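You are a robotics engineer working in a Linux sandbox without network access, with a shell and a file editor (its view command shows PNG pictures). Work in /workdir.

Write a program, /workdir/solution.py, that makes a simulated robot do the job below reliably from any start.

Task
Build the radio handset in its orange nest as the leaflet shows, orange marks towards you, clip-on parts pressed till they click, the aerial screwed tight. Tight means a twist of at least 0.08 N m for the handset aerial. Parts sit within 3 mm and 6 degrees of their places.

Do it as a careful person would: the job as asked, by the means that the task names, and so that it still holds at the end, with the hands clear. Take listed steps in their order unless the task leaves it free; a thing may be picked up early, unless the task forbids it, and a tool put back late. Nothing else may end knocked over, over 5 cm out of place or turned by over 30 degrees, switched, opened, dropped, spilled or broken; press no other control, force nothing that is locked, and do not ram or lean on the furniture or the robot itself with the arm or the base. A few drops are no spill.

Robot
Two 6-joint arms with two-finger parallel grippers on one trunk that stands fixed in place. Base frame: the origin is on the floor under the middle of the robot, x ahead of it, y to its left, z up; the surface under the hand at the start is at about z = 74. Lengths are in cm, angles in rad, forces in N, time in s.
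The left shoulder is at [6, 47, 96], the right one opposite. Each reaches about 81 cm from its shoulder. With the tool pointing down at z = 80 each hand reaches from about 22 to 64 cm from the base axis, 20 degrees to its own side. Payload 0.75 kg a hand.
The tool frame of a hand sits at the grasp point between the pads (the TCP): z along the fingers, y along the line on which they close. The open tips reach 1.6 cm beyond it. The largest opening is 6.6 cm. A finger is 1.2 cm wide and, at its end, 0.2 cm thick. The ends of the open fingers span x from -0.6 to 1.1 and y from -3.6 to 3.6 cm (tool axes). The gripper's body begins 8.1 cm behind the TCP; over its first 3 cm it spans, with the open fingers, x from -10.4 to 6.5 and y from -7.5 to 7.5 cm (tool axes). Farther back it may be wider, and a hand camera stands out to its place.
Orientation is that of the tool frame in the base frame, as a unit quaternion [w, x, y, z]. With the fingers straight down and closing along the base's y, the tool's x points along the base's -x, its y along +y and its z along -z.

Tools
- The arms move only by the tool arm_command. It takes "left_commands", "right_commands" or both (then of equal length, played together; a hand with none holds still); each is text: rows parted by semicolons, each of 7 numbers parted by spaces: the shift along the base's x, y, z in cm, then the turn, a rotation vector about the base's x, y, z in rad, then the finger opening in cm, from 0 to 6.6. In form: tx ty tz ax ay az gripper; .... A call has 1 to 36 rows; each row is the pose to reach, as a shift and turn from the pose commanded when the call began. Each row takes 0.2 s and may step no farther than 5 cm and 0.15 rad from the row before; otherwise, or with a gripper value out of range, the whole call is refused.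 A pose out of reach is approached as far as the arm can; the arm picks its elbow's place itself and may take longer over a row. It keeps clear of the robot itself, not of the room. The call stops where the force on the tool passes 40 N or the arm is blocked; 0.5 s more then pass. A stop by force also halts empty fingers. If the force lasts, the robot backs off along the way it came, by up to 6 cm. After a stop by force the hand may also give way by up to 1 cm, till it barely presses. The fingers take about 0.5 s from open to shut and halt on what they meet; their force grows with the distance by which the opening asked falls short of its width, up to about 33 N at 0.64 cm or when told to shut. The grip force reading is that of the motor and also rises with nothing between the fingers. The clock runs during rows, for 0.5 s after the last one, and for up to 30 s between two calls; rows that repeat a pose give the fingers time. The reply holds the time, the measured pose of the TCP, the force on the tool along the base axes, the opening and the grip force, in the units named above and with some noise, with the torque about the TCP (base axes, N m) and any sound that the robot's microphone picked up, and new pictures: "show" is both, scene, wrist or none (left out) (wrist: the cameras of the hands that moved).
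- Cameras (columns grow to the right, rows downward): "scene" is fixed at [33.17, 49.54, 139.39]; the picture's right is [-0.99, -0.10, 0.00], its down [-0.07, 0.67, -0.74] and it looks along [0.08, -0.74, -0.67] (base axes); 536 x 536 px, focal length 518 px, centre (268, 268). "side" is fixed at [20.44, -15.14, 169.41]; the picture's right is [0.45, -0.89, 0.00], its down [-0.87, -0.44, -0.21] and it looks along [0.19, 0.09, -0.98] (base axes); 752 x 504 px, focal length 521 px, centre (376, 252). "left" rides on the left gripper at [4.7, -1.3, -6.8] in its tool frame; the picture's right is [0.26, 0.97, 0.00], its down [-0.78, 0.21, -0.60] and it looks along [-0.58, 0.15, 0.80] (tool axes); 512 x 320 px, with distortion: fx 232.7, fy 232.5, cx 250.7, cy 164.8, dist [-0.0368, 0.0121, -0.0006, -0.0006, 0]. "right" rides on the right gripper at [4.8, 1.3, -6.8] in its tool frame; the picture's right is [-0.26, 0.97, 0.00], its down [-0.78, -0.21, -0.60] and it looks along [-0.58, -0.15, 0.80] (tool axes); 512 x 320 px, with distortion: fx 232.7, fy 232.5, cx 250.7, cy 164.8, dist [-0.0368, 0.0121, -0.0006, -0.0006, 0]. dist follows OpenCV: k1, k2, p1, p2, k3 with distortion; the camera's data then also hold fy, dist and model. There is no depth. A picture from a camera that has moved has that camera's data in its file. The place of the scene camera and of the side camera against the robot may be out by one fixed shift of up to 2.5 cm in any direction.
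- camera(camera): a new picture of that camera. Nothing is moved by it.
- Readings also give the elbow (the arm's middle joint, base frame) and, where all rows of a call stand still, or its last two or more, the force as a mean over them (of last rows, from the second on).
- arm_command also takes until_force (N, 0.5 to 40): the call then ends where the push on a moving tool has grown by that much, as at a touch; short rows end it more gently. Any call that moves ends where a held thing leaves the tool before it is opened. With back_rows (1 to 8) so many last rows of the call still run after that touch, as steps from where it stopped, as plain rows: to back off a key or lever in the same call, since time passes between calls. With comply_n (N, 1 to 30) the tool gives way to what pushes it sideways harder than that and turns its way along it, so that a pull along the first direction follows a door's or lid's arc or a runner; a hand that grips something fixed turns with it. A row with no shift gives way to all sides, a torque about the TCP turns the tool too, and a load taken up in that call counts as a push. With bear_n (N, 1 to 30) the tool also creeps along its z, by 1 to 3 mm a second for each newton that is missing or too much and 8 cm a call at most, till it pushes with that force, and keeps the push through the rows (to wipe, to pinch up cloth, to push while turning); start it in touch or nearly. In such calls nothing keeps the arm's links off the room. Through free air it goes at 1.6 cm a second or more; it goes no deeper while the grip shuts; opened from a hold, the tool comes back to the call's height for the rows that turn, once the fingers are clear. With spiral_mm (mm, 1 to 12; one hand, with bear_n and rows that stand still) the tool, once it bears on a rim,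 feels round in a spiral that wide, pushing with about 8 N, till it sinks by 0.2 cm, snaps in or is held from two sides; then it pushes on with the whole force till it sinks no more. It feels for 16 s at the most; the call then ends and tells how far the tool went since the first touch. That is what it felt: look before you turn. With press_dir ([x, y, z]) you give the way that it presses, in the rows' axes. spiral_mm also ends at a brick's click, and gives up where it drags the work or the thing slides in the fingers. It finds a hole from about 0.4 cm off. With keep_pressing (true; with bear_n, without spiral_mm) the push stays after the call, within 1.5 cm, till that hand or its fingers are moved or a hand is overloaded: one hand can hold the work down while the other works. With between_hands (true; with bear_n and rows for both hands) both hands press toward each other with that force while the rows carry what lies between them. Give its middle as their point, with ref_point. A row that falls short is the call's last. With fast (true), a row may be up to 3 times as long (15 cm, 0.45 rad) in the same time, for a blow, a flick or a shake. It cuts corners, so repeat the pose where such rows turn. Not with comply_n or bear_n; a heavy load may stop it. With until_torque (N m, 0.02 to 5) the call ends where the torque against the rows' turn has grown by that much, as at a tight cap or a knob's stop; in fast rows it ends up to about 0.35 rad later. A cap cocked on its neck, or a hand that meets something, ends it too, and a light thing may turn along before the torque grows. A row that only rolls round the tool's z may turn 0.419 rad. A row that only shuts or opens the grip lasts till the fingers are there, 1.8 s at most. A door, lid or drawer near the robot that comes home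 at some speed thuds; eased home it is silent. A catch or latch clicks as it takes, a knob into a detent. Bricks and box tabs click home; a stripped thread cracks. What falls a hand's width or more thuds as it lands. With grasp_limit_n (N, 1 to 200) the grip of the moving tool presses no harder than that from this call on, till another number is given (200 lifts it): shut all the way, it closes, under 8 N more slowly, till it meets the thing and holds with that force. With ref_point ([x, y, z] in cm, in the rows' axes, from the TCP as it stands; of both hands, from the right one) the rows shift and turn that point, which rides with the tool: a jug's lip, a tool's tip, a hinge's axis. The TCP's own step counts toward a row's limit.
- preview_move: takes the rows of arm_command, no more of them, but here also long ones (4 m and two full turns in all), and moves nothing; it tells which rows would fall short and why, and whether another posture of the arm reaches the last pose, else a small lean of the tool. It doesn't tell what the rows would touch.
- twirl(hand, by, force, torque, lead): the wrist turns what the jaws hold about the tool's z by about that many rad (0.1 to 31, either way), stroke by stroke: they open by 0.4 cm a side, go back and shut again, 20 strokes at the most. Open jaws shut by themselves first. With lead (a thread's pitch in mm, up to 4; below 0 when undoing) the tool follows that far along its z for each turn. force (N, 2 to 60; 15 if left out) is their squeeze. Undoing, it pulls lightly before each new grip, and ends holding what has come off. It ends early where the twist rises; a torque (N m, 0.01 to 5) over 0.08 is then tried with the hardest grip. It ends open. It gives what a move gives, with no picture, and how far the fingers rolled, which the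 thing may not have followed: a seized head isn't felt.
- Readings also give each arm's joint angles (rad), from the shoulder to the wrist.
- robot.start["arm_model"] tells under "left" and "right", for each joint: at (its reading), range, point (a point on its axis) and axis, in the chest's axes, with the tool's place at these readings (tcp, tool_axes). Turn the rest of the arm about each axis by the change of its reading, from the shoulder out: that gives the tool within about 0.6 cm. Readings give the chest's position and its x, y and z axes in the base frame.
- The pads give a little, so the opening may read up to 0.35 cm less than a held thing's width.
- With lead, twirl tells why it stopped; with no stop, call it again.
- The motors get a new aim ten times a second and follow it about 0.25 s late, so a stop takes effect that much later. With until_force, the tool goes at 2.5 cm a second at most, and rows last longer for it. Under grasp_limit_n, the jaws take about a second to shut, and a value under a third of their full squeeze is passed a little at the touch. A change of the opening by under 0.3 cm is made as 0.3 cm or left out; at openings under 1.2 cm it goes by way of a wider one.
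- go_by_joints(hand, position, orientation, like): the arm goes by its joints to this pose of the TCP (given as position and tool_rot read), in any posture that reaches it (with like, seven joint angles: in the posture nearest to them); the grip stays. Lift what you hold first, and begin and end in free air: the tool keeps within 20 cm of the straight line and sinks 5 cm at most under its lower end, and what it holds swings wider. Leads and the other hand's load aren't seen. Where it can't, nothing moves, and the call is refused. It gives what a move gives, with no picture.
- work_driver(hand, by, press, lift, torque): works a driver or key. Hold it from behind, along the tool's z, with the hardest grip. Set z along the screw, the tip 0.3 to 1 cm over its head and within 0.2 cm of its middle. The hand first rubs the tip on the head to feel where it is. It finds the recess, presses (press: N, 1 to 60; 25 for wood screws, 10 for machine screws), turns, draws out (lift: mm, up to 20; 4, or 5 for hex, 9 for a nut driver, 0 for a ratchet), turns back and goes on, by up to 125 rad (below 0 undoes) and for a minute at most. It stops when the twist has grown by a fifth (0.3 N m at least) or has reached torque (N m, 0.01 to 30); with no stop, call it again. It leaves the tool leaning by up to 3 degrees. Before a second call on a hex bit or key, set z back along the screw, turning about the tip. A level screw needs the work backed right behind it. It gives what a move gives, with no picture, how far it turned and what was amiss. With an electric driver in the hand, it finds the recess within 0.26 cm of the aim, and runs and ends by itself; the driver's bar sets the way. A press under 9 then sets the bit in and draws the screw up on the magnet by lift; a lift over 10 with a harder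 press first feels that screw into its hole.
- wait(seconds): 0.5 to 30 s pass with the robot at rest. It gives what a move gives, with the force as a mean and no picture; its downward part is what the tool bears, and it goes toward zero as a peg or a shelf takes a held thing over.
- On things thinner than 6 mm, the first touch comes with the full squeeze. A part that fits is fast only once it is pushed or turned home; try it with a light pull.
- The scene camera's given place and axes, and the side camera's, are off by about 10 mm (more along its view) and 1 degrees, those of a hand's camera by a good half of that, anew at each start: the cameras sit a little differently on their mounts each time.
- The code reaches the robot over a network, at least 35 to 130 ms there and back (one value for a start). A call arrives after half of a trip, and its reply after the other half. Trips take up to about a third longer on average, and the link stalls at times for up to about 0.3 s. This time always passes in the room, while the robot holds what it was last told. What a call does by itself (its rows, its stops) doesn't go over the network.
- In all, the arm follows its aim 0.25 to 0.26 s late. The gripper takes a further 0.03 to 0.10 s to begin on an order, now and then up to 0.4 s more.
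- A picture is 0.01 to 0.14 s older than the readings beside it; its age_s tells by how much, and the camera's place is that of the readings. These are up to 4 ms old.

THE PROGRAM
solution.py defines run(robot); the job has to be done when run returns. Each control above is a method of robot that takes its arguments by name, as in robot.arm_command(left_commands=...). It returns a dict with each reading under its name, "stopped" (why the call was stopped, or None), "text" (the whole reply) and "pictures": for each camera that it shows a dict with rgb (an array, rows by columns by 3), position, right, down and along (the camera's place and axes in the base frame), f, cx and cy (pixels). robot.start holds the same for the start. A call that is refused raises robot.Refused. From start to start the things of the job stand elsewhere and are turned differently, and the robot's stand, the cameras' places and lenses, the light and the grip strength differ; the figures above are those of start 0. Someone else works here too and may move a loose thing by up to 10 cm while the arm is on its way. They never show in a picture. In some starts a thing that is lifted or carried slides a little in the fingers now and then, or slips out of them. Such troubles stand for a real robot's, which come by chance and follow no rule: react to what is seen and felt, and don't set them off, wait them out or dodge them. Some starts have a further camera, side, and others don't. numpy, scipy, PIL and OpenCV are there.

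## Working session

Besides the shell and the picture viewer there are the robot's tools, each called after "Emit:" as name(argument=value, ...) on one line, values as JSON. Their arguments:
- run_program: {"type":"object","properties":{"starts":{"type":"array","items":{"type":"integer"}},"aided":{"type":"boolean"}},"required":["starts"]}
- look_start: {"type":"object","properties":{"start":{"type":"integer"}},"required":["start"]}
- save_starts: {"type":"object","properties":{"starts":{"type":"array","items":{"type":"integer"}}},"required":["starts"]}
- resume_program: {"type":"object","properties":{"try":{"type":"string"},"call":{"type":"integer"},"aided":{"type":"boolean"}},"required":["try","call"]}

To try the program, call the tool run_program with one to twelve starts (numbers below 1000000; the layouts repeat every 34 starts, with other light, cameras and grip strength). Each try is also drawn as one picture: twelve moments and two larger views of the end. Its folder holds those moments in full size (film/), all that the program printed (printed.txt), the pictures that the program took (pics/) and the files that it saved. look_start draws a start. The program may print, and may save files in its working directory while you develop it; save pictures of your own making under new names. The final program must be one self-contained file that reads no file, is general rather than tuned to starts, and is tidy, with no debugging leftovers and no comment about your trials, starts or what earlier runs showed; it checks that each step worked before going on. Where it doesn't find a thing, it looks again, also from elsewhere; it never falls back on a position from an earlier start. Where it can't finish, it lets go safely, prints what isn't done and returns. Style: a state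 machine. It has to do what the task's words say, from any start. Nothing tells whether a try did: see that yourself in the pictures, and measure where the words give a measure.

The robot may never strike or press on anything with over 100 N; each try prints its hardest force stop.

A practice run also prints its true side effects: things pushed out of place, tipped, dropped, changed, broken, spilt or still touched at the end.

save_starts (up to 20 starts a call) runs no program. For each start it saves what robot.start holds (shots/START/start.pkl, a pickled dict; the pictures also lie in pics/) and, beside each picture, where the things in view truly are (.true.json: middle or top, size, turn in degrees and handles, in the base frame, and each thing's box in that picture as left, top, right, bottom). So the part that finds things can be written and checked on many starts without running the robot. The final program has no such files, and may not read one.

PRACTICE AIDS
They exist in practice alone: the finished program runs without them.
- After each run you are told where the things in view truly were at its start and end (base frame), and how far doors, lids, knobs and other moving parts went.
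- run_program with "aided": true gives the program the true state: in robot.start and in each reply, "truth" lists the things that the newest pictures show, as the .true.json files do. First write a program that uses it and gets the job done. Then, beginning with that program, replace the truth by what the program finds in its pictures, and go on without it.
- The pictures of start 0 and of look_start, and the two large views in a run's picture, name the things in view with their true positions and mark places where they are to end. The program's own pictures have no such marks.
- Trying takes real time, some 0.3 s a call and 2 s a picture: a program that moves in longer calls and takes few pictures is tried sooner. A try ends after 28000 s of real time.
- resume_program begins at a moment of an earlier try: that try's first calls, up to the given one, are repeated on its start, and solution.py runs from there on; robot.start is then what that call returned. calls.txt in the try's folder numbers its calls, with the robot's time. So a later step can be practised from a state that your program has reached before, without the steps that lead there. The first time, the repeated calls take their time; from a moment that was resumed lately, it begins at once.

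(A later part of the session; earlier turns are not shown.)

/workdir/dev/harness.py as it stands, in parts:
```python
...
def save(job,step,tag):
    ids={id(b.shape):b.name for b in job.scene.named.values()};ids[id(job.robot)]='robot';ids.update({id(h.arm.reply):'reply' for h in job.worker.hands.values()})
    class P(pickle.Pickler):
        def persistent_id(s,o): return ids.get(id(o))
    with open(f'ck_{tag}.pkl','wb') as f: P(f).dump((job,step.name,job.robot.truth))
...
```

Emit:
run_program(starts=[1024,1025,1026,1027,1028,1029])

```text
start 1024: the program ran to its end; ended at 953 s after 365 calls; force stops 0; side effects: none; picture: runs/074_start1024/film.png
truly, at the start (base frame, cm): handset case middle [34.5, 4.0, 74.8], turned -101.0 degrees; nine-volt battery middle [39.6, -6.9, 74.8], turned -1.0 degrees; circuit board middle [51.2, 27.4, 74.8], turned 90.0 degrees; radio crystal middle [32.5, -6.6, 74.4], turned 20.0 degrees; green power button middle [41.8, -13.9, 74.6], turned -147.0 degrees; blue stick unit middle [30.5, 15.1, 75.3], turned 89.0 degrees; yellow stick unit middle [54.3, -13.5, 75.3], turned 15.0 degrees; handset cover middle [60.3, 11.0, 76.0], turned -89.0 degrees; handset aerial middle [58.7, -5.4, 78.5], turned -73.0 degrees; red lamp lens middle [40.4, 26.2, 74.7], turned 90.0 degrees; blue thumb cap middle [38.9, -18.4, 74.7], turned -13.0 degrees; yellow thumb cap middle [51.0, -18.0, 74.7], turned 160.0 degrees; new white gear middle [40.2, 45.5, 75.1], turned -90.0 degrees; handset leaflet middle [76.0, 17.0, 87.3], turned -89.0 degrees; green gear middle [47.2, 55.9, 76.2], turned -90.0 degrees
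truly, at the end (base frame, cm): handset case middle [46.6, 7.0, 75.4], turned -90.0 degrees; nine-volt battery middle [46.6, 7.0, 75.8], turned -90.0 degrees; circuit board middle [46.6, 7.0, 76.6], turned -90.0 degrees; radio crystal middle [47.7, 7.0, 77.7], turned 91.0 degrees; green power button middle [45.4, 5.9, 78.3], turned -148.0 degrees; blue stick unit middle [46.6, 11.2, 78.6], turned 90.0 degrees; yellow stick unit middle [46.7, 2.8, 78.6], turned -90.0 degrees; handset cover middle [46.6, 7.0, 77.8], turned -90.0 degrees; handset aerial middle [48.1, 7.0, 83.5], turned -58.0 degrees; red lamp lens middle [45.2, 8.3, 79.7], turned -59.0 degrees; blue thumb cap middle [46.6, 11.2, 80.3], turned -42.0 degrees; yellow thumb cap middle [46.7, 2.8, 80.3], turned -126.0 degrees; new white gear middle [40.2, 45.5, 75.1], turned -90.0 degrees; green cell middle [43.5, -56.2, 76.1], turned -50.0 degrees; red thumb nut middle [47.2, 62.0, 80.3], turned -90.0 degrees; green gear middle [47.2, 55.9, 76.2], turned -90.0 degrees
The case is fitted.
The battery is fitted.
The board is fitted.
Setback in PICK: the crystal is not where it was
The crystal is fitted.
The button is fitted.
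The blue stick is fitted.
The yellow stick is fitted.
The cover is fitted.
The aerial is fitted.
The lens is fitted.
Setback in PICK: the blue cap is not where it was
The blue cap is not where it was thought to be.
The blue cap is fitted.
The yellow cap is fitted.
The handset is built.

start 1025: the program ran to its end; ended at 1011 s after 396 calls; force stops 0; side effects: none; picture: runs/074_start1025/film.png
truly, at the start (base frame, cm): handset case middle [47.5, -20.3, 74.8], turned 109.0 degrees; nine-volt battery middle [59.0, 15.0, 74.8], turned -46.0 degrees; circuit board middle [37.0, 35.0, 74.8], turned 81.0 degrees; radio crystal middle [34.9, 12.0, 74.4], turned 34.0 degrees; green power button middle [49.5, 25.3, 74.6], turned -120.0 degrees; blue stick unit middle [34.4, 0.7, 75.3], turned -43.0 degrees; yellow stick unit middle [42.1, -5.0, 75.3], turned 57.0 degrees; handset cover middle [62.1, 3.6, 76.0], turned 95.0 degrees; handset aerial middle [57.2, -19.8, 78.5], turned -61.0 degrees; red lamp lens middle [52.7, 17.9, 74.7], turned 141.0 degrees; blue thumb cap middle [56.1, -11.1, 74.7], turned 170.0 degrees; yellow thumb cap middle [62.1, -22.8, 74.7], turned 6.0 degrees; new white gear middle [45.2, 40.5, 75.1], turned -90.0 degrees
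truly, at the end (base frame, cm): handset case middle [51.9, 2.1, 75.6], turned -93.0 degrees; nine-volt battery middle [52.0, 2.0, 76.1], turned -92.0 degrees; circuit board middle [51.9, 2.0, 76.8], turned -93.0 degrees; radio crystal middle [53.0, 2.0, 78.0], turned 87.0 degrees; green power button middle [50.5, 1.0, 78.4], turned 102.0 degrees; blue stick unit middle [52.1, 6.2, 78.9], turned 87.0 degrees; yellow stick unit middle [51.7, -2.2, 78.7], turned -93.0 degrees; handset cover middle [51.9, 2.0, 78.0], turned -93.0 degrees; handset aerial middle [53.3, 1.8, 83.8], turned 26.0 degrees; red lamp lens middle [50.5, 3.3, 79.9], turned 94.0 degrees; blue thumb cap middle [52.1, 6.1, 80.7], turned 122.0 degrees; yellow thumb cap middle [51.6, -2.2, 80.4], turned 67.0 degrees; new white gear middle [45.2, 40.5, 75.1], turned -90.0 degrees; red thumb nut middle [52.2, 57.0, 80.3], turned -90.0 degrees; clear bridge middle [52.2, 57.0, 79.1], turned -90.0 degrees; green gear middle [52.2, 50.9, 76.2], turned -90.0 degrees
The case is fitted.
The battery is fitted.
The board is fitted.
The crystal is fitted.
The button is fitted.
The blue stick is fitted.
The yellow stick is fitted.
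The cover is fitted.
The aerial is fitted.
The lens is fitted.
The blue cap is fitted.
The yellow cap is fitted.
The handset is built.

start 1026: the program ran to its end; ended at 980 s after 393 calls; force stops 0; side effects: none; picture: runs/074_start1026/film.png
truly, at the start (base frame, cm): handset case middle [36.9, 3.4, 74.8], turned -89.0 degrees; nine-volt battery middle [27.7, 5.4, 74.8], turned -79.0 degrees; circuit board middle [54.3, 27.7, 74.8], turned -101.0 degrees; radio crystal middle [58.9, -15.1, 74.4], turned -30.0 degrees; green power button middle [41.8, -10.6, 74.6], turned -115.0 degrees; blue stick unit middle [37.4, -11.9, 75.3], turned -59.0 degrees; yellow stick unit middle [29.9, -19.2, 75.3], turned -146.0 degrees; handset cover middle [57.8, 3.1, 76.0], turned -91.0 degrees; handset aerial middle [46.2, -17.4, 78.5], turned -97.0 degrees; red lamp lens middle [48.1, 22.5, 74.7], turned -174.0 degrees; blue thumb cap middle [29.4, -10.2, 74.7], turned -71.0 degrees; yellow thumb cap middle [64.6, -21.9, 74.7], turned -158.0 degrees; new white gear middle [40.2, 40.5, 75.1], turned -90.0 degrees
truly, at the end (base frame, cm): handset case middle [46.6, 2.0, 75.4], turned -90.0 degrees; nine-volt battery middle [46.6, 2.0, 75.8], turned -90.0 degrees; circuit board middle [46.6, 2.0, 76.6], turned -90.0 degrees; radio crystal middle [47.7, 2.0, 77.7], turned 90.0 degrees; green power button middle [45.3, 0.9, 78.3], turned 126.0 degrees; blue stick unit middle [46.6, 6.2, 78.6], turned -180.0 degrees; yellow stick unit middle [46.6, -2.2, 78.6], turned 180.0 degrees; handset cover middle [46.6, 2.0, 77.8], turned -90.0 degrees; handset aerial middle [48.1, 2.0, 83.5], turned 143.0 degrees; red lamp lens middle [45.2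, 3.3, 79.7], turned -173.0 degrees; blue thumb cap middle [46.6, 6.2, 80.3], turned -56.0 degrees; yellow thumb cap middle [46.6, -2.2, 80.3], turned -129.0 degrees; new white gear middle [40.2, 40.5, 75.1], turned -90.0 degrees; red thumb nut middle [47.2, 57.0, 80.3], turned -90.0 degrees; clear bridge middle [47.2, 57.0, 79.1], turned -90.0 degrees; green gear middle [47.2, 50.9, 76.2], turned -90.0 degrees
The case is fitted.
The battery is fitted.
The board is fitted.
The crystal is not where it was thought to be.
The crystal is fitted.
The button is fitted.
The blue stick is fitted.
The yellow stick is fitted.
The cover is fitted.
The aerial is fitted.
The lens is fitted.
The blue cap is fitted.
The yellow cap is fitted.
The handset is built.

start 1027: the program ran to its end; ended at 2362 s after 1108 calls; force stops 0; side effects: none; picture: runs/074_start1027/film.png
truly, at the start (base frame, cm): handset case middle [30.2, -7.8, 74.8], turned -95.0 degrees; nine-volt battery middle [35.1, 9.1, 74.8], turned -168.0 degrees; circuit board middle [44.1, 21.8, 74.8], turned -4.0 degrees; radio crystal middle [39.8, -24.6, 74.4], turned 77.0 degrees; green power button middle [28.2, 26.7, 74.6], turned 130.0 degrees; blue stick unit middle [52.5, -25.8, 75.3], turned -69.0 degrees; yellow stick unit middle [44.9, 8.0, 75.3], turned 21.0 degrees; handset cover middle [52.1, 4.0, 76.0], turned -90.0 degrees; handset aerial middle [51.3, -12.9, 78.5], turned -69.0 degrees; red lamp lens middle [33.6, 23.8, 74.7], turned -162.0 degrees; blue thumb cap middle [47.8, -22.1, 74.7], turned -172.0 degrees; yellow thumb cap middle [33.5, 3.0, 74.7], turned 159.0 degrees; handset leaflet middle [69.6, -3.5, 87.3], turned -98.0 degrees; new white gear middle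 [35.2, 35.5, 75.1], turned -90.0 degrees
truly, at the end (base frame, cm): handset case middle [41.7, -3.1, 75.4], turned -90.0 degrees; nine-volt battery middle [41.7, -3.0, 75.8], turned -90.0 degrees; circuit board middle [41.7, -3.1, 76.6], turned -90.0 degrees; radio crystal middle [42.8, -3.1, 77.7], turned 90.0 degrees; green power button middle [40.4, -4.2, 78.3], turned 178.0 degrees; blue stick unit middle [41.7, 1.1, 78.6], turned 180.0 degrees; yellow stick unit middle [41.7, -7.3, 78.6], turned -90.0 degrees; handset cover middle [41.7, -3.1, 77.8], turned -90.0 degrees; handset aerial middle [43.2, -3.1, 83.5], turned -2.0 degrees; red lamp lens middle [40.3, -1.8, 79.7], turned -27.0 degrees; blue thumb cap middle [41.7, 1.1, 80.3], turned -77.0 degrees; yellow thumb cap middle [31.7, -16.0, 74.7], turned -109.0 degrees; red thumb nut middle [42.2, 52.0, 80.3], turned -90.0 degrees; clear bridge middle [42.2, 52.0, 79.1], turned -90.0 degrees; green gear middle [42.2, 45.9, 76.2], turned -90.0 degrees; new white gear middle [35.2, 35.5, 75.1], turned -90.0 degrees
The case is fitted.
The yellow cap is not where it was thought to be.
The battery is fitted.
The board is fitted.
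The crystal is fitted.
The button is fitted.
The blue stick is fitted.
The yellow stick is fitted.
The cover is fitted.
The aerial is fitted.
The lens is fitted.
The blue cap is fitted.
Setback in INSERT: the yellow cap does not go in
Setback in INSERT: the yellow cap does not go in
Setback in INSERT: the yellow cap does not go in
Setback in INSERT: the yellow cap does not go in
Setback in INSERT: the yellow cap does not go in
Setback in INSERT: the yellow cap does not go in
Setback in INSERT: the yellow cap does not go in
Setback in INSERT: the yellow cap does not go in
Setback in INSERT: the yellow cap does not go in
Setback in INSERT: the yellow cap does not go in
Setback in PICK: the yellow cap is not where it was
Setback in PICK: the yellow cap is not where it was
Setback in INSERT: the yellow cap does not go in
Setback in PICK: the yellow cap is not where it was
Setback in PICK: the yellow cap is not where it was
Setback in INSERT: the yellow cap does not go in
Not fitted: yellow cap.

start 1028: the program ran to its end; ended at 1050 s after 408 calls; force stops 0; side effects: none; picture: runs/074_start1028/film.png
truly, at the start (base frame, cm): handset case middle [31.8, 10.9, 74.8], turned 115.0 degrees; nine-volt battery middle [41.7, -5.1, 74.8], turned -133.0 degrees; circuit board middle [34.1, 29.8, 74.8], turned -72.0 degrees; radio crystal middle [38.9, -12.5, 74.4], turned -49.0 degrees; green power button middle [41.3, 7.0, 74.6], turned -98.0 degrees; blue stick unit middle [47.6, -17.9, 75.3], turned 82.0 degrees; yellow stick unit middle [51.9, 17.3, 75.3], turned -111.0 degrees; handset cover middle [59.9, 9.3, 76.0], turned -84.0 degrees; handset aerial middle [54.1, -8.2, 78.5], turned -70.0 degrees; red lamp lens middle [53.0,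 0.9, 74.7], turned -81.0 degrees; blue thumb cap middle [52.9, 8.2, 74.7], turned 9.0 degrees; yellow thumb cap middle [54.2, -4.1, 74.7], turned -83.0 degrees; new white gear middle [40.2, 45.5, 75.1], turned -90.0 degrees
truly, at the end (base frame, cm): handset case middle [46.7, 7.0, 75.4], turned -90.0 degrees; nine-volt battery middle [46.7, 7.0, 75.8], turned -90.0 degrees; circuit board middle [46.7, 7.0, 76.6], turned -90.0 degrees; green power button middle [45.4, 5.9, 78.3], turned -171.0 degrees; blue stick unit middle [46.7, 11.2, 78.6], turned 90.0 degrees; yellow stick unit middle [46.7, 2.8, 78.6], turned -90.0 degrees; handset cover middle [46.7, 7.0, 77.8], turned -90.0 degrees; handset aerial middle [48.2, 7.0, 83.5], turned -110.0 degrees; red lamp lens middle [45.3, 8.3, 79.7], turned -54.0 degrees; blue thumb cap middle [46.7, 11.2, 80.3], turned 156.0 degrees; yellow thumb cap middle [46.7, 2.8, 80.3], turned -79.0 degrees; new white gear middle [40.2, 45.5, 75.1], turned -90.0 degrees; green cell middle [43.5, -56.2, 76.1], turned -50.0 degrees; red thumb nut middle [47.2, 62.0, 80.3], turned -90.0 degrees; green gear middle [47.2, 55.9, 76.2], turned -90.0 degrees; clear bridge middle [47.2, 62.0, 79.1], turned -90.0 degrees
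The case is fitted.
Setback in PICK: the battery is not where it was
The battery is fitted.
The board is fitted.
The crystal is fitted.
The button is fitted.
The blue stick is fitted.
The yellow stick is fitted.
The cover is fitted.
The aerial is fitted.
The lens is fitted.
The blue cap is fitted.
The yellow cap is fitted.
The handset is built.

start 1029: the program ran to its end; ended at 2327 s after 1051 calls; force stops 0; side effects: none; picture: runs/074_start1029/film.png
truly, at the start (base frame, cm): handset case middle [35.2, 3.5, 74.8], turned -127.0 degrees; nine-volt battery middle [37.6, -18.0, 74.8], turned -111.0 degrees; circuit board middle [53.3, 20.6, 74.8], turned -137.0 degrees; radio crystal middle [34.9, -8.1, 74.4], turned 33.0 degrees; green power button middle [56.4, 11.8, 74.6], turned -42.0 degrees; blue stick unit middle [46.6, 10.5, 75.3], turned 14.0 degrees; yellow stick unit middle [50.5, -23.6, 75.3], turned -133.0 degrees; handset cover middle [58.8, -5.6, 76.0], turned -79.0 degrees; handset aerial middle [58.8, -18.4, 78.5], turned -102.0 degrees; red lamp lens middle [30.0, 20.8, 74.7], turned -32.0 degrees; blue thumb cap middle [29.2, -20.5, 74.7], turned -77.0 degrees; yellow thumb cap middle [50.2, -18.4, 74.7], turned 176.0 degrees; new white gear middle [40.2, 35.5, 75.1], turned -90.0 degrees; handset leaflet middle [76.9, 1.4, 87.3], turned -89.0 degrees; green gear middle [47.2, 45.9, 76.2], turned -90.0 degrees
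truly, at the end (base frame, cm): handset case middle [46.7, -3.0, 75.4], turned -90.0 degrees; nine-volt battery middle [46.7, -3.2, 75.8], turned -90.0 degrees; circuit board middle [46.7, -3.0, 76.6], turned -90.0 degrees; radio crystal middle [47.8, -3.0, 77.7], turned 91.0 degrees; green power button middle [45.4, -4.1, 78.3], turned -48.0 degrees; blue stick unit middle [46.7, 1.2, 78.6], turned -180.0 degrees; yellow stick unit middle [46.7, -7.2, 78.6], turned -90.0 degrees; handset cover middle [46.7, -3.0, 77.8], turned -90.0 degrees; handset aerial middle [48.2, -3.0, 83.5], turned -23.0 degrees; red lamp lens middle [45.3, -1.7, 79.7], turned -166.0 degrees; blue thumb cap middle [33.7, 16.2, 74.7], turned 70.0 degrees; yellow thumb cap middle [50.2, -18.4, 74.7], turned 176.0 degrees; new white gear middle [40.2, 35.5, 75.1], turned -90.0 degrees; clear bridge middle [47.2, 52.0, 79.1], turned -90.0 degrees; green gear middle [47.2, 45.9, 76.2], turned -90.0 degrees; blue gear middle [47.2, 52.0, 76.8], turned -90.0 degrees
The case is fitted.
The battery is fitted.
The board is fitted.
The crystal is fitted.
Setback in INSERT: the button does not go in
The button is fitted.
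The blue stick is fitted.
The yellow stick is fitted.
The cover is fitted.
The aerial is fitted.
The lens is fitted.
Setback in INSERT: the blue cap does not go in
Setback in INSERT: the blue cap does not go in
Setback in INSERT: the blue cap does not go in
Setback in INSERT: the blue cap does not go in
Setback in INSERT: the blue cap does not go in
Setback in INSERT: the blue cap does not go in
Setback in INSERT: the blue cap is held up well short of its seat
Setback in INSERT: the blue cap does not go in
Setback in INSERT: the blue cap is held up well short of its seat
Setback in PICK: the blue cap is not where it was
Setback in INSERT: the blue cap does not go in
Setback in INSERT: the blue cap does not go in
Setback in INSERT: the blue cap does not go in
Setback in PICK: the blue cap is not where it was
Setback in PICK: the blue cap is not where it was
Not fitted: blue cap, yellow cap.
```

```bash
cd /workdir; for s in 1027 1029; do d=runs/074_start$s; ls $d | tr '\n' ' '; ls $d/pics | wc -l; done; sed -n 340,420p runs/074_start1027/calls.txt | cut -c1-200; grep -n "def seek" -A95 solution.py
```

```text
calls.txt film film.png pics printed.txt solution.py 472
calls.txt film film.png pics printed.txt solution.py 466
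340 868.8 s arm_command
341 869.8 s arm_command
342 870.7 s arm_command
343 871.9 s arm_command
344 878.0 s arm_command
345 880.7 s arm_command
346 881.9 s arm_command
347 883.0 s arm_command
348 884.2 s arm_command
349 885.1 s arm_command
350 886.5 s arm_command
351 891.6 s arm_command
352 895.9 s arm_command
353 903.3 s arm_command
354 904.7 s arm_command
355 906.0 s arm_command
356 906.7 s arm_command
357 907.7 s arm_command
358 908.6 s arm_command
359 909.8 s arm_command
360 915.1 s arm_command
361 918.1 s arm_command
362 919.3 s arm_command
363 921.4 s arm_command
364 922.6 s arm_command
365 924.8 s arm_command
366 925.9 s arm_command
367 928.1 s arm_command
368 929.2 s arm_command
369 931.4 s arm_command
370 932.6 s arm_command
371 933.7 s arm_command
372 934.9 s arm_command
373 936.7 s arm_command
374 938.0 s arm_command
375 943.7 s arm_command
376 946.8 s arm_command
377 948.2 s arm_command
378 949.4 s arm_command
379 950.1 s arm_command
380 951.1 s arm_command
381 952.2 s arm_command
382 959.8 s arm_command
383 962.2 s arm_command
384 964.5 s arm_command
385 965.6 s arm_command
386 967.8 s arm_command
387 968.9 s arm_command
388 971.1 s arm_command
389 972.2 s arm_command
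390 974.4 s arm_command
391 975.6 s arm_command
392 977.7 s arm_command
393 978.9 s arm_command
394 981.0 s arm_command
395 982.2 s arm_command
396 984.4 s arm_command
397 985.5 s arm_command
398 987.3 s arm_command
399 989.9 s arm_command
400 992.2 s arm_command
401 993.3 s arm_command
402 995.5 s arm_command
403 996.6 s arm_command
404 998.8 s arm_command
405 1000.0 s arm_command
406 1002.1 s arm_command
407 1003.3 s arm_command
408 1005.5 s arm_command
409 1006.6 s arm_command
410 1008.8 s arm_command
411 1009.9 s arm_command
412 1012.1 s arm_command
413 1013.3 s arm_command
414 1015.4 s arm_command
415 1016.6 s arm_command
416 1018.8 s arm_command
417 1019.9 s arm_command
418 1022.1 s arm_command
419 1023.2 s arm_command
420 1025.4 s arm_command
2293:    def seek(self, hand, move):
2294-        """Tries place after place till the load sinks in and, if it can be pressed hard enough, clicks."""
2295-        part = hand.load
2296-        foot = part.local[:3, 3]
2297-        hand.arm.clicked = False
2298-        for doubt, pecks in ((0.05, 7), (0.08, 14)):
2299-            goal, seeker, highest = self.line_up(hand, move), Seeker(doubt), -np.inf
2300-            if move.grasp.hold.squeeze < FULL_SQUEEZE:
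2301-                hand.grip(0.0)
2302-            hand.held_width = hand.arm.width
2303-            for _ in range(pecks):
2304-                miss, slide = self.peck(hand, goal, seeker)
2305-                highest = max(highest, min(miss[2], part.entry + 0.3))
2306-                sunk = miss[2] < max(0.75 * part.entry, highest - 0.2)
2307-                if part.joint == 'loose' and sunk and (miss[2] < 0.12 or np.linalg.norm(miss[:2]) < 0.15):
2308-                    return self.take_up_slack(hand)
2309-                if part.joint == 'thread' and sunk:
2310-                    part.caught = True
2311-                    return
2312-                if part.joint == 'clip' and (sunk and slide < 0.32 or hand.arm.clicked):
2313-                    if self.clip(hand, goal, foot, (16, 22, 27) if part.faint else (16, 22, 28, 33), 0.3) or hand.wedged:
2314-                        return
2315-                    end = hand.miss(goal, foot)
2316-                    if end[2] < (0.2 if part.faint else -0.08) and np.linalg.norm((end - miss)[:2]) < 0.4:
2317-                        return
2318-                seeker.blocked(miss[:2])
2319-        raise Setback(f'the {part.name} does not go in')
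2320-
2321-    def take_up_slack(self, hand):
2322-        """Slides a load that has slack in its pocket up to the wall at its seat."""
2323-        part = hand.load
2324-        if part.slack:
2325-            hand.press(part.local[:3, 3], 7, -8 * part.pose[:3, 0])
2326-
2327-    def clip(self, hand, goal, point, forces, most_slide=np.inf):
2328-        """Presses ever harder till a click is heard, unless the point goes too deep or slides off, or the fingers are wedged."""
2329-        start = hand.miss(goal, point)
2330-        for force in forces:
2331-            miss = hand.miss(goal, point)
2332-            if hand.arm.clicked or hand.wedged or miss[2] < -0.35 or np.linalg.norm((miss - start)[:2]) > most_slide:
2333-                break
2334-            hand.press(point, force)
2335-        return hand.arm.clicked
2336-
2337-    def sweep(self, hand, pose, axis):
2338-        """The turns of the tool about the axis between which a stroke is to run, clockwise from above."""
2339-        angles = np.linspace(-2, 2, 41)
2340-        tools = np.array([spun(pose, angle, axis) for angle in angles])
2341-        joints, cost = hand.postures(tools, 3)
2342-        cost += 0.01 * np.abs(angles)
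2343-        cost[np.abs(joints - np.unwrap(joints, axis=0) - (joints - np.unwrap(joints, axis=0))[20]).max(axis=1) > 1] = np.inf
2344-        cost[np.isinf(self.scene.relief().crowding(tools, hand.arm.width, hand.arm.width + 0.9))] += 10
2345-        low = high = 20
2346-        while high - low < 14 and min(cost[low - 1], cost[high + 1]) < max(cost[20] + 1, 2 if high - low > 6 else 9):
2347-            low, high = (low - 1, high) if cost[low - 1] <= cost[high + 1] else (low, high + 1)
2348-        if high - low < 3:
2349-            raise Setback(f'the {hand.side} hand has no room to turn')
2350-        return angles[high], angles[low]
2351-
2352-    def screw(self, hand):
2353-        """Runs the load down stroke by stroke, and ends with short, firm ones; tells whether it was felt to be tight.
2354-
2355-        Each stroke bears down, to keep the handset in its nest, and balks where the twist stops it or has grown. Jolts in the
2356-        nest inch the battery along: the fingers shut from one side and turn drawing to the other, so that it keeps to its wall.
2357-        """
2358-        part, arm = hand.load, hand.arm
2359-        pose, foot = hand.pose, part.local[:3, 3]
2360-        axis, width, way = apply(pose, foot), arm.width, self.scene.named['case'].pose[:3, 0]
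2361-        first, last = self.sweep(hand, pose, axis)
2362-        start, firm, balks, trim, free = 0.0, False, 0, 0.15 * Z, []
2363-        while part.turned < THREAD + 12:
2364-            before, force = raised(pose, hand.miss(pose, foot)[2]), -14 * Z if firm else -8 * Z - 3 * way
2365-            hand.press(foot, -force[2])
2366-            arm.send(hand.orbit(before, axis, start, last, force), 0.0, until_torque=0.14 + 0.04 * balks * (part.turned < THREAD))
2367-            reached = rotvec(hand.pose[:3, :3] @ pose[:3, :3].T)[2]
2368-            part.turned += start - reached
2369-            felt = np.r_[hand.miss(pose, foot)[:2], arm.reply[hand.side + '_ft_torque'][2]]
2370-            change = felt - np.median(free[-5:], axis=0) if len(free) > 1 else np.zeros(3)
2371-            balked = bool(arm.reply['stopped']) or change[2] > 0.09 or part.turned > THREAD and np.linalg.norm(change[:2]) > 0.3
2372-            balks = balks + 1 if balked and firm else 0
2373-            if balks >= (2 if part.turned > THREAD + 0.8 else 4):
2374-                return True
2375-            if not (firm or balked) and start - reached > 0.2:
2376-                free.append(felt)
2377-            firm = balked or part.turned + first - last > THREAD + 0.2
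2378-            start, aside = (min(first, last + 0.7), 0 * way) if firm else (first, 0.15 * way)
2379-            ahead = aside + trim + 0.4 * firm * Z
2380-            still, back = arm.aim_for(arm.joints, 0), hand.orbit(shift(*ahead) @ pose, axis + ahead, reached, start)
2381-            arm.send([still, still, *back, back[-1]], [0.0] + [width + 0.85] * (len(back) + 2))
2382-            trim = trim if firm else np.clip(trim - 0.4 * (hand.miss(pose, foot) - aside), -0.5, 0.6)
2383-            hand.settle(shift(*aside) @ spun(pose, start, axis), 0.2, foot, tries=4)
2384-            hand.grip(0.0, 25 if firm else 13)
2385-            if abs(arm.width - width) > 0.2:
2386-                raise Setback(f'the fingers lost the {part.name}')
2387-        return False
2388-
```

View /workdir/runs/074_start1027/film.png

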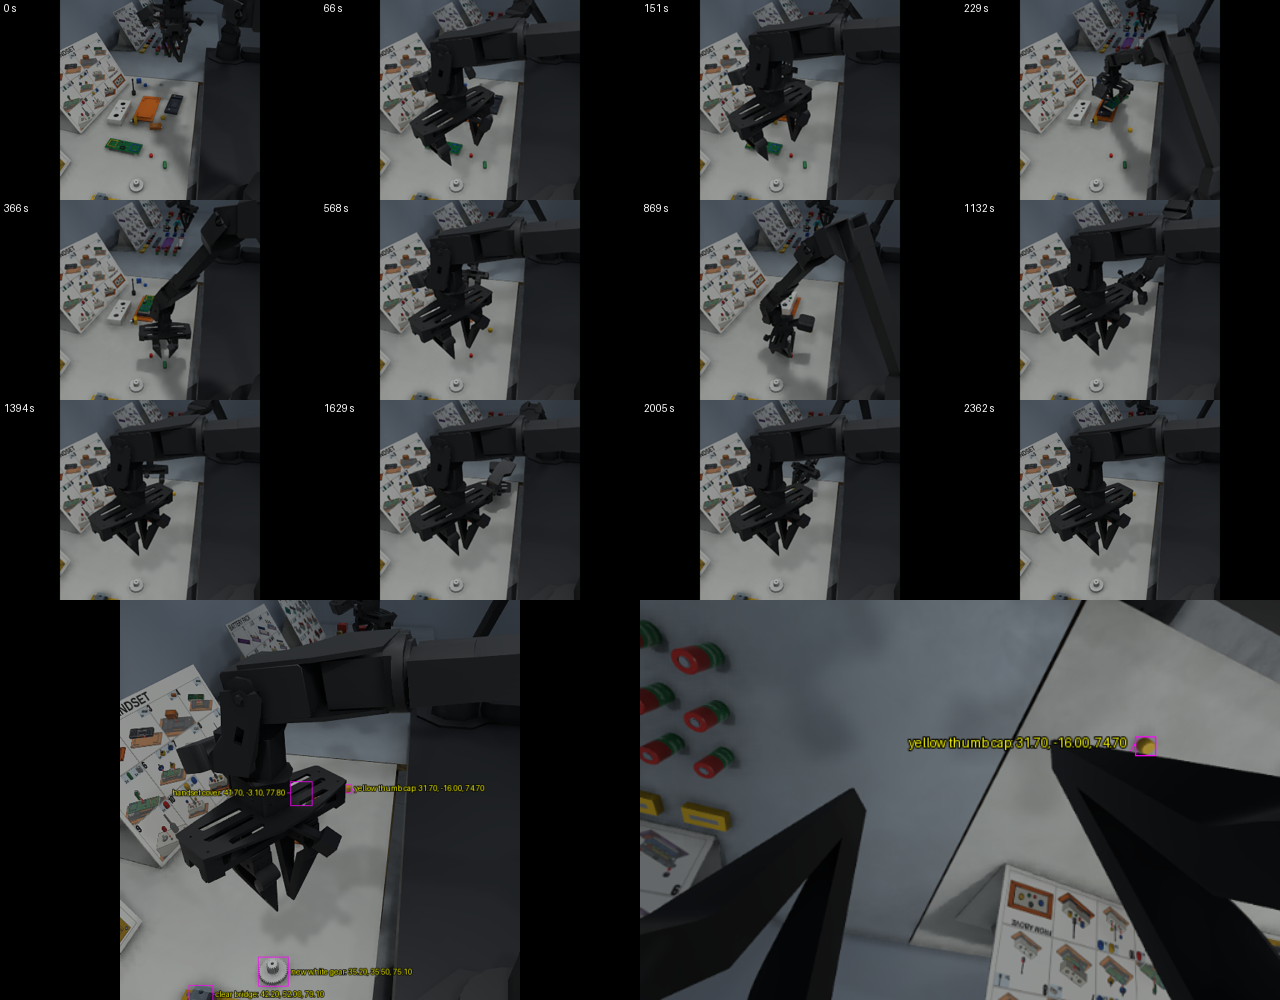

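```bash
cd /workdir; ls runs/074_start1027/pics | grep png | tr '\n' ' ' | tail -c 2200; echo; ls runs/074_start1029/pics | grep png | tr '\n' ' ' | tail -c 2000; echo; sed -n 2205,2292p solution.py; grep -n "cap" solution.py | head -30
```

```text
119_right.png 124_right.png 125_right.png 126_right.png 127_right.png 132_right.png 133_right.png 140_right.png 142_left.png 143_left.png 148_left.png 149_left.png 153_left.png 154_left.png 159_left.png 160_left.png 161_left.png 192_left.png 194_right.png 195_right.png 200_right.png 201_right.png 205_right.png 206_right.png 212_right.png 214_right.png 221_right.png 222_right.png 225_left.png 230_left.png 231_left.png 236_left.png 238_right.png 242_right.png 243_right.png 251_right.png 252_right.png 254_left.png 258_left.png 259_left.png 261_left.png 263_left.png 271_left.png 272_left.png 274_right.png 279_right.png 281_right.png 286_right.png 287_right.png 288_right.png 380_right.png 383_left.png 384_left.png 389_left.png 390_left.png 396_left.png 398_right.png 399_right.png 405_right.png 406_right.png 421_right.png 422_right.png 423_right.png 428_right.png 429_right.png 430_right.png 446_right.png 447_right.png 478_right.png 482_right.png 483_right.png 484_right.png 485_right.png 486_right.png 491_right.png 492_right.png 494_right.png 509_right.png 540_right.png 544_right.png 545_right.png 546_right.png 547_right.png 551_right.png 552_right.png 553_right.png 569_right.png 570_right.png 601_right.png 605_right.png 606_right.png 607_right.png 608_right.png 612_right.png 614_right.png 615_right.png 631_right.png 632_right.png 663_right.png 667_right.png 668_right.png 670_right.png 671_right.png 675_right.png 676_right.png 677_right.png 692_right.png 693_right.png 724_right.png 728_right.png 729_right.png 730_right.png 731_right.png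 735_right.png 736_right.png 737_right.png 752_right.png 754_right.png 784_right.png 788_right.png 789_right.png 790_right.png 791_right.png 792_right.png 797_right.png 799_right.png 800_right.png 815_right.png 816_right.png 848_right.png 852_right.png 853_right.png 854_right.png 855_right.png 859_right.png 860_right.png 861_right.png 876_right.png 877_right.png 908_right.png 912_right.png 913_right.png 914_right.png 915_right.png 919_right.png 920_right.png 921_right.png 936_right.png 937_right.png 968_right.png 972_right.png 973_right.png 974_right.png 975_right.png 979_right.png 980_right.png 981_right.png 996_right.png 998_right.png 
right.png 222_right.png 225_left.png 229_left.png 231_left.png 235_left.png 236_left.png 241_left.png 243_left.png 252_left.png 253_left.png 256_right.png 265_right.png 266_right.png 270_right.png 271_right.png 278_right.png 280_right.png 281_right.png 285_right.png 286_right.png 290_right.png 291_right.png 296_right.png 297_right.png 298_right.png 300_right.png 309_right.png 310_right.png 313_right.png 317_right.png 319_right.png 324_right.png 325_right.png 326_right.png 408_right.png 410_right.png 413_left.png 417_left.png 418_left.png 429_left.png 431_right.png 432_right.png 437_right.png 438_right.png 439_right.png 454_right.png 455_right.png 486_right.png 490_right.png 491_right.png 493_right.png 495_left.png 499_left.png 500_left.png 501_left.png 516_left.png 517_left.png 548_left.png 552_left.png 553_left.png 555_left.png 556_left.png 560_left.png 561_left.png 562_left.png 577_left.png 578_left.png 609_left.png 613_left.png 614_left.png 615_left.png 616_left.png 620_left.png 622_left.png 623_left.png 639_left.png 640_left.png 672_left.png 676_left.png 677_left.png 678_left.png 679_left.png 683_left.png 684_left.png 685_left.png 700_left.png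 701_left.png 732_left.png 736_left.png 737_left.png 738_left.png 739_left.png 743_left.png 746_left.png 747_left.png 762_left.png 763_left.png 794_left.png 798_left.png 799_left.png 800_left.png 802_right.png 806_right.png 807_right.png 808_right.png 812_right.png 816_right.png 817_right.png 818_right.png 819_right.png 820_right.png 822_right.png 827_right.png 828_right.png 843_right.png 874_right.png 878_right.png 879_right.png 880_right.png 881_right.png 885_right.png 886_right.png 887_right.png 902_right.png 903_right.png 906_right.png 910_right.png 911_right.png 912_right.png 915_left.png 917_left.png 918_left.png 923_left.png 924_left.png 939_left.png 970_left.png 974_left.png 975_left.png 976_left.png 977_left.png 981_left.png 982_left.png 986_left.png 987_left.png 988_left.png 992_left.png 993_left.png 994_left.png 
        part.sure &= not part.faint and part.last_seen is None

    def put_aside(self, hand, grasp):
        """Lays the load down as it is held, where it is easiest to take on to its seat from."""
        part, relief = hand.load, self.scene.relief()
        held = Planner(part, [hand], 0.5, [Grasp(inverse(part.local), grasp.width, grasp.hold, 0.0)])
        steady = part.rests + (UPSIDE_DOWN,) * (part.name == 'crystal')
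        ways = (steady, 0.0), (steady, 0.3), (part.falls, 0.0), (steady, 0.7), ([part.pose[:3, :3]], 1.2)
        for (rests, height), homes in product(ways, held.HOMES):
            moves = [move for stop in held.stops(relief, homes, rests, height) if np.isfinite((move := held.link(stop, stop)).cost)]
            if moves:
                break
        else:
            raise Setback(f'there is nowhere to lay the {part.name} down')
        onward = Planner(part, list(self.hands.values()))
        seat = onward.rate(self.scene.seat_of(part), relief, seat=True)
        self.put_down(hand, min(moves, key=lambda move: move.cost / 2 + min(onward.link(onward.rate(move.target, relief), seat).cost, 30)))

    def turn_over(self, hand, grasp):
        """Takes out a crystal that will not click, and lays it down to be fitted by its other end."""
        hand.load.stands_on_its_head()
        hand.may_have_slid(1.5)
        self.see(hand.glide(raised(hand.pose, 2.5), look=True), hand.load)
        self.put_aside(hand, grasp)

    def hover(self, hand, goal):
        """The lowest pose over the goal in which hand and load are well clear of all things."""
        return raised(goal, max(0, 1.1 - self.scene.relief().headroom(goal[None], hand.points(), 0.8)[0]))

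    def vantage(self, hand, goal):
        """A pose near the goal from which the camera sees the load's host, and the load against a ground that is unlike it."""
        part, view = hand.load, hand.blank(hand.arm.width)
        host, across = self.scene.named[part.host], unit(goal[:3, 1] * [1, 1, 0])
        held = visible_edges(view, part.shape, view.sees(part)).points
        choices = []
        for x, y in ((0, 0), (0, 4), (0, -4), (0, 6), (0, -6), (3, 0), (-3, 0), (5, 0), (-5, 0)):
            pose = self.hover(hand, shift(*(y * across + x * np.cross(Z, across))) @ goal)
            camera = pose @ hand.calibration.mount
            back = inverse(camera)
            screens = [(body.shape, back @ (pose @ body.local if body is part else body.pose))
                       for body in self.scene.others(view, host) if body is part or body.fitted]
            worth = min(len(visible_edges(view, host.shape, back @ host.pose, screens).index), 200)
            if part.name == 'button' and len(held):
                eye, points = apply(inverse(host.pose), camera[:3, 3]), apply(inverse(host.pose) @ pose @ part.local, held)
                worth -= 150 * host.shape.hides(eye, eye + 4 * (points - eye)).mean()
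            choices.append((worth - 8 * np.linalg.norm((pose - goal)[:3, 3]) - 20 * hand.postures(pose[None], 0)[1][0], pose))
        return max(choices, key=lambda choice: choice[0])[1]

    def line_up(self, hand, move):
        """Looks at the load and its host, and brings the load to just over its seat."""
        part = hand.load

        def above():
            return raised(self.tool_for(hand, self.scene.seat_of(part) @ shift(x=part.slack / 2), move.drop), part.entry + 0.85)

        spot = self.vantage(hand, above())
        view = hand.travel(spot, self.scene.relief(), look=True)
        hand.may_have_slid(0.6)
        self.see(view, part)
        hover = self.hover(hand, above())
        if np.linalg.norm((hover - hand.pose)[:2, 3]) > 1:
            over = line(hand.pose, hover, 12)
            top = max(self.hover(hand, pose)[2, 3] for pose in over)
            way = [over[0], *(raised(pose, top - pose[2, 3]) for pose in over), hover]
            self.see(hand.run(hand.joints_along(way), 1.5, look=True), part)
        height = hand.miss(above())[2]
        if height > 1:
            hand.glide(self.hover(hand, above()))
            view = hand.glide(above(), 0.8, look=height > 2.5)
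            if view:
                self.see(view, part)
        if len(hand.load_shares) > 1 and max(hand.load_shares) < 0.4 and len(part.mishaps) < 4 and not part.faint:
            raise Setback(f'the {part.name} does not lie in the fingers as it should')
        return raised(above(), -part.entry - 0.85)

    def peck(self, hand, goal, seeker):
        """Sets the load down lightly at the most promising place; gives how far from its seat it rests, and how far it slid."""
        part = hand.load
        foot = part.local[:3, 3]
        hand.land(shift(*seeker.aim()) @ raised(goal, part.entry - 0.15), 1.0)
        first = hand.miss(goal, foot)
        seeker.landed(first[:2])
        if first[2] > part.entry + 0.6 or np.linalg.norm(first[:2]) > 1.0:
            raise Setback(f'the {part.name} is held up well short of its seat')
        hand.press(foot, 10)
        miss = hand.miss(goal, foot)
        return miss, np.linalg.norm((miss - first)[:2])

476:    def cap(paint, x):
477:        return Part(f'{paint} cap', knob_shape([(0.88, 0), (0.88, 1.13), (0.76, 1.36)], paint, 0.35), f'{paint} stick',
508:        cap('blue', -STICK_X), cap('yellow', STICK_X)]
1725:         'blue cap': ('blue', 0.8, 0.9, (0, 0, 0.7)), 'yellow cap': ('yellow', 0.8, 0.9, (0, 0, 0.7)),
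```

```bash
cd /workdir; python3 - <<'E'
from PIL import Image,ImageDraw
def sheet(items,out):
    im=Image.new('RGB',(512*3,320*((len(items)+2)//3)))
    for i,(s,n) in enumerate(items):
        p=Image.open(f'runs/074_start{s}/pics/{n}.png').convert('RGB').point(lambda v:min(255,int(255*(v/255)**0.7)));ImageDraw.Draw(p).text((4,4),f'{s} {n}',fill='red');im.paste(p,(512*(i%3),320*(i//3)))
    im.save(out)
sheet([(1027,n+'_right') for n in('405','406','421','422','428','429','430','446','447')]+[(1029,n) for n in('432_right','438_right','439_right','454_right','500_left','501_left')],'tmp/s74.png')
E
sed -n 440,510p solution.py
```

```text
        self.sure = self.doubted = self.caught = False

    def stands(self, pose):
        """The ways to lay the part down on its way from this pose. One that has fallen over is turned back by way of its end."""
        fallen = [rest for rest in self.falls if pose[2, 2] < 0.7 and (abs(rest[2, 0]) > 0.99 or rest[2] @ pose[2, :3] > 0.9)]
        return *self.rests[:2], *fallen

    def towers(self, pose):
        return np.ptp(self.shape.hull @ pose[2, :3]) > 10

    def stands_on_its_head(self):
        """The crystal's ends look alike, but only one clicks in: the one that is down now is known to be the other."""
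        self.local, self.ends_alike = self.local @ self.about_middle(UPSIDE_DOWN if self.pose[2, 2] > 0 else UPRIGHT), False


def kit():
    """The parts in the leaflet's order."""
    ledge = NEST_TOP + CASE_TOP
    deck, roof = ledge + BOARD_TOP, ledge + COVER_TOP
    tumbling = (UPRIGHT, ON_SIDE, UPSIDE_DOWN)

    def along(xs, z):
        return [(x, 0, z) for x in xs]

    def round_hold(radius, low, high, x=0.0, y=0.0, **more):
        return Hold(1, ((x - 0.25, x + 0.25), (y - radius, y + radius), (low, high)),
                    [(x, y, z) for z in np.linspace(low, high, int((high - low) / 0.35) + 2)[1:-1]], **more)

    def end_hold(half, length):
        return Hold(2, ((-half, half), (-half, half), (0, length)), along((0,), length / 2), 4.0, firm=False)

    def stick(paint, x):
        return Part(f'{paint} stick', stick_shape(paint), 'board', shift(x, 0, deck), 0.4, 4, (ON_SIDE, UPRIGHT),
                    [Hold(1, ((-1.3, 1.3), (-1.3, 1.3), (0, 1.25)), along((0,), 0.6) + along((-0.5, 0, 0.5), 0.9)),
                     end_hold(0.3, 3.06)], falls=(turn(0.51 * X) @ ON_SIDE,))

    def cap(paint, x):
        return Part(f'{paint} cap', knob_shape([(0.88, 0), (0.88, 1.13), (0.76, 1.36)], paint, 0.35), f'{paint} stick',
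                    shift(x, 0, deck + SHAFT_TOP), 0.46, ROUND, tumbling, [round_hold(0.9, 0, 1.2), end_hold(0.55, 1.36)])

    return [
        Part('case', case_shape(), 'nest', shift(0, 0, NEST_TOP), 0.3, 1, (UPRIGHT,),
             [Hold(1, ((-7, 7), (-2.9, 2.9), (0, CASE_TOP)), along((-3, -1.5, 0, 1.5, 3), 0.6))], 'loose',
             falls=(UPSIDE_DOWN, *ON_ENDS)),
        Part('battery', battery_shape(), 'case', shift(-0.05, 0, NEST_TOP + CASE_FLOOR + 0.05), 0.3, 1, (UPRIGHT, ON_SIDE),
             [Hold(1, ((-2.4, 2.0), (-1.3, 1.3), (0.1, 1.6)), along((-1, 0, 1), 0.9)),
              Hold(0, ((-2.4, 2.4), (-1.0, 1.0), (0.5, 1.2)), along((0,), 0.85), 3.0, firm=False),
              Hold(2, ((-2.4, 2.0), (-1.2, 1.2), (0, 1.7)), along((0,), 0.85), 1.0)], 'loose', 0.4,
             falls=(UPSIDE_DOWN, ON_SIDE.T, ON_ENDS[0])),
        Part('board', board_shape(), 'case', shift(0, 0, ledge), 0.4, 1, (UPRIGHT,),
             [Hold(1, ((-6.4, 6.4), (-2.3, 2.3), (0.85, 1.4)), along((-3, -1.5, 0, 1.5, 3), 1.13))], falls=(UPSIDE_DOWN, *ON_ENDS)),
        Part('crystal', crystal_shape(), 'board', shift(*SOCKET, deck), 0.4, 2, (ON_SIDE, UPRIGHT),
             [Hold(0, ((-0.65, 0.65), (-0.4, 0.4), (0, 1.4)), along((0,), 0.7) + along((0,), 1.0)),
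              Hold(1, ((-0.65, 0.65), (-0.4, 0.4), (0, 1.4)), along((0,), 0.7) + along((0,), 1.0)),
              Hold(2, ((-0.65, 0.65), (-0.4, 0.4), (0, 1.4)), along((0,), 0.7))]),
        Part('button', knob_shape([(0.585, 0), (0.585, 2.26), (0.43, 2.48)], 'green', 0.38), 'board', shift(*BUTTON_PIN, deck),
             0.4, ROUND, (ON_SIDE, UPRIGHT, UPSIDE_DOWN), [round_hold(0.6, 0, 2.2), end_hold(0.35, 2.48)]),
        stick('blue', -STICK_X), stick('yellow', STICK_X),
        Part('cover', cover_shape(), 'board', shift(0, 0, ledge), 0.4, 1, (UPRIGHT,),
             [Hold(1, ((-7, 7), (-2.9, 2.9), (0, COVER_TOP)), along((-5, -3, -1.5, 0, 1.5, 3, 5), 2.0), squeeze=11.0),
              Hold(2, ((-7, 7), (-2.9, 2.9), (0, COVER_TOP)), list(product((-2, 2), (-1.8, 1.8), [1.6])), 1.0, 15.0, firm=False),
              *(Hold(0, ((x - 0.14, x + 0.14), (-2.6, 2.6), (0, 2.9)), along((x,), 1.0), firm=False) for x in (-6.86, 6.86)),
              round_hold(0.2, COVER_TOP, COVER_TOP + 0.8, *STUD, cost=5.0, firm=False, yaws=np.radians(range(0, 180, 30)))],
             falls=(turn(-0.17 * X) @ UPSIDE_DOWN, ON_SIDE, ON_SIDE.T, *ON_ENDS)),
        Part('aerial', aerial_shape(), 'cover', shift(*STUD, roof), 0.8, ROUND, (UPRIGHT, ON_SIDE),
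             [round_hold(0.95, 0, 1.95), round_hold(0.28, 3.2, 5.0, cost=3.0, firm=False)], 'thread'),
        Part('lens', knob_shape([(0.585, 0), (0.585, 0.85), (0.48, 1.13), (0.2, 1.33)], 'red', 0.35), 'cover', shift(*LENS_PIN, roof),
             0.4, ROUND, tumbling, [round_hold(0.6, 0, 1.0), end_hold(0.3, 1.33)]),
        cap('blue', -STICK_X), cap('yellow', STICK_X)]
```

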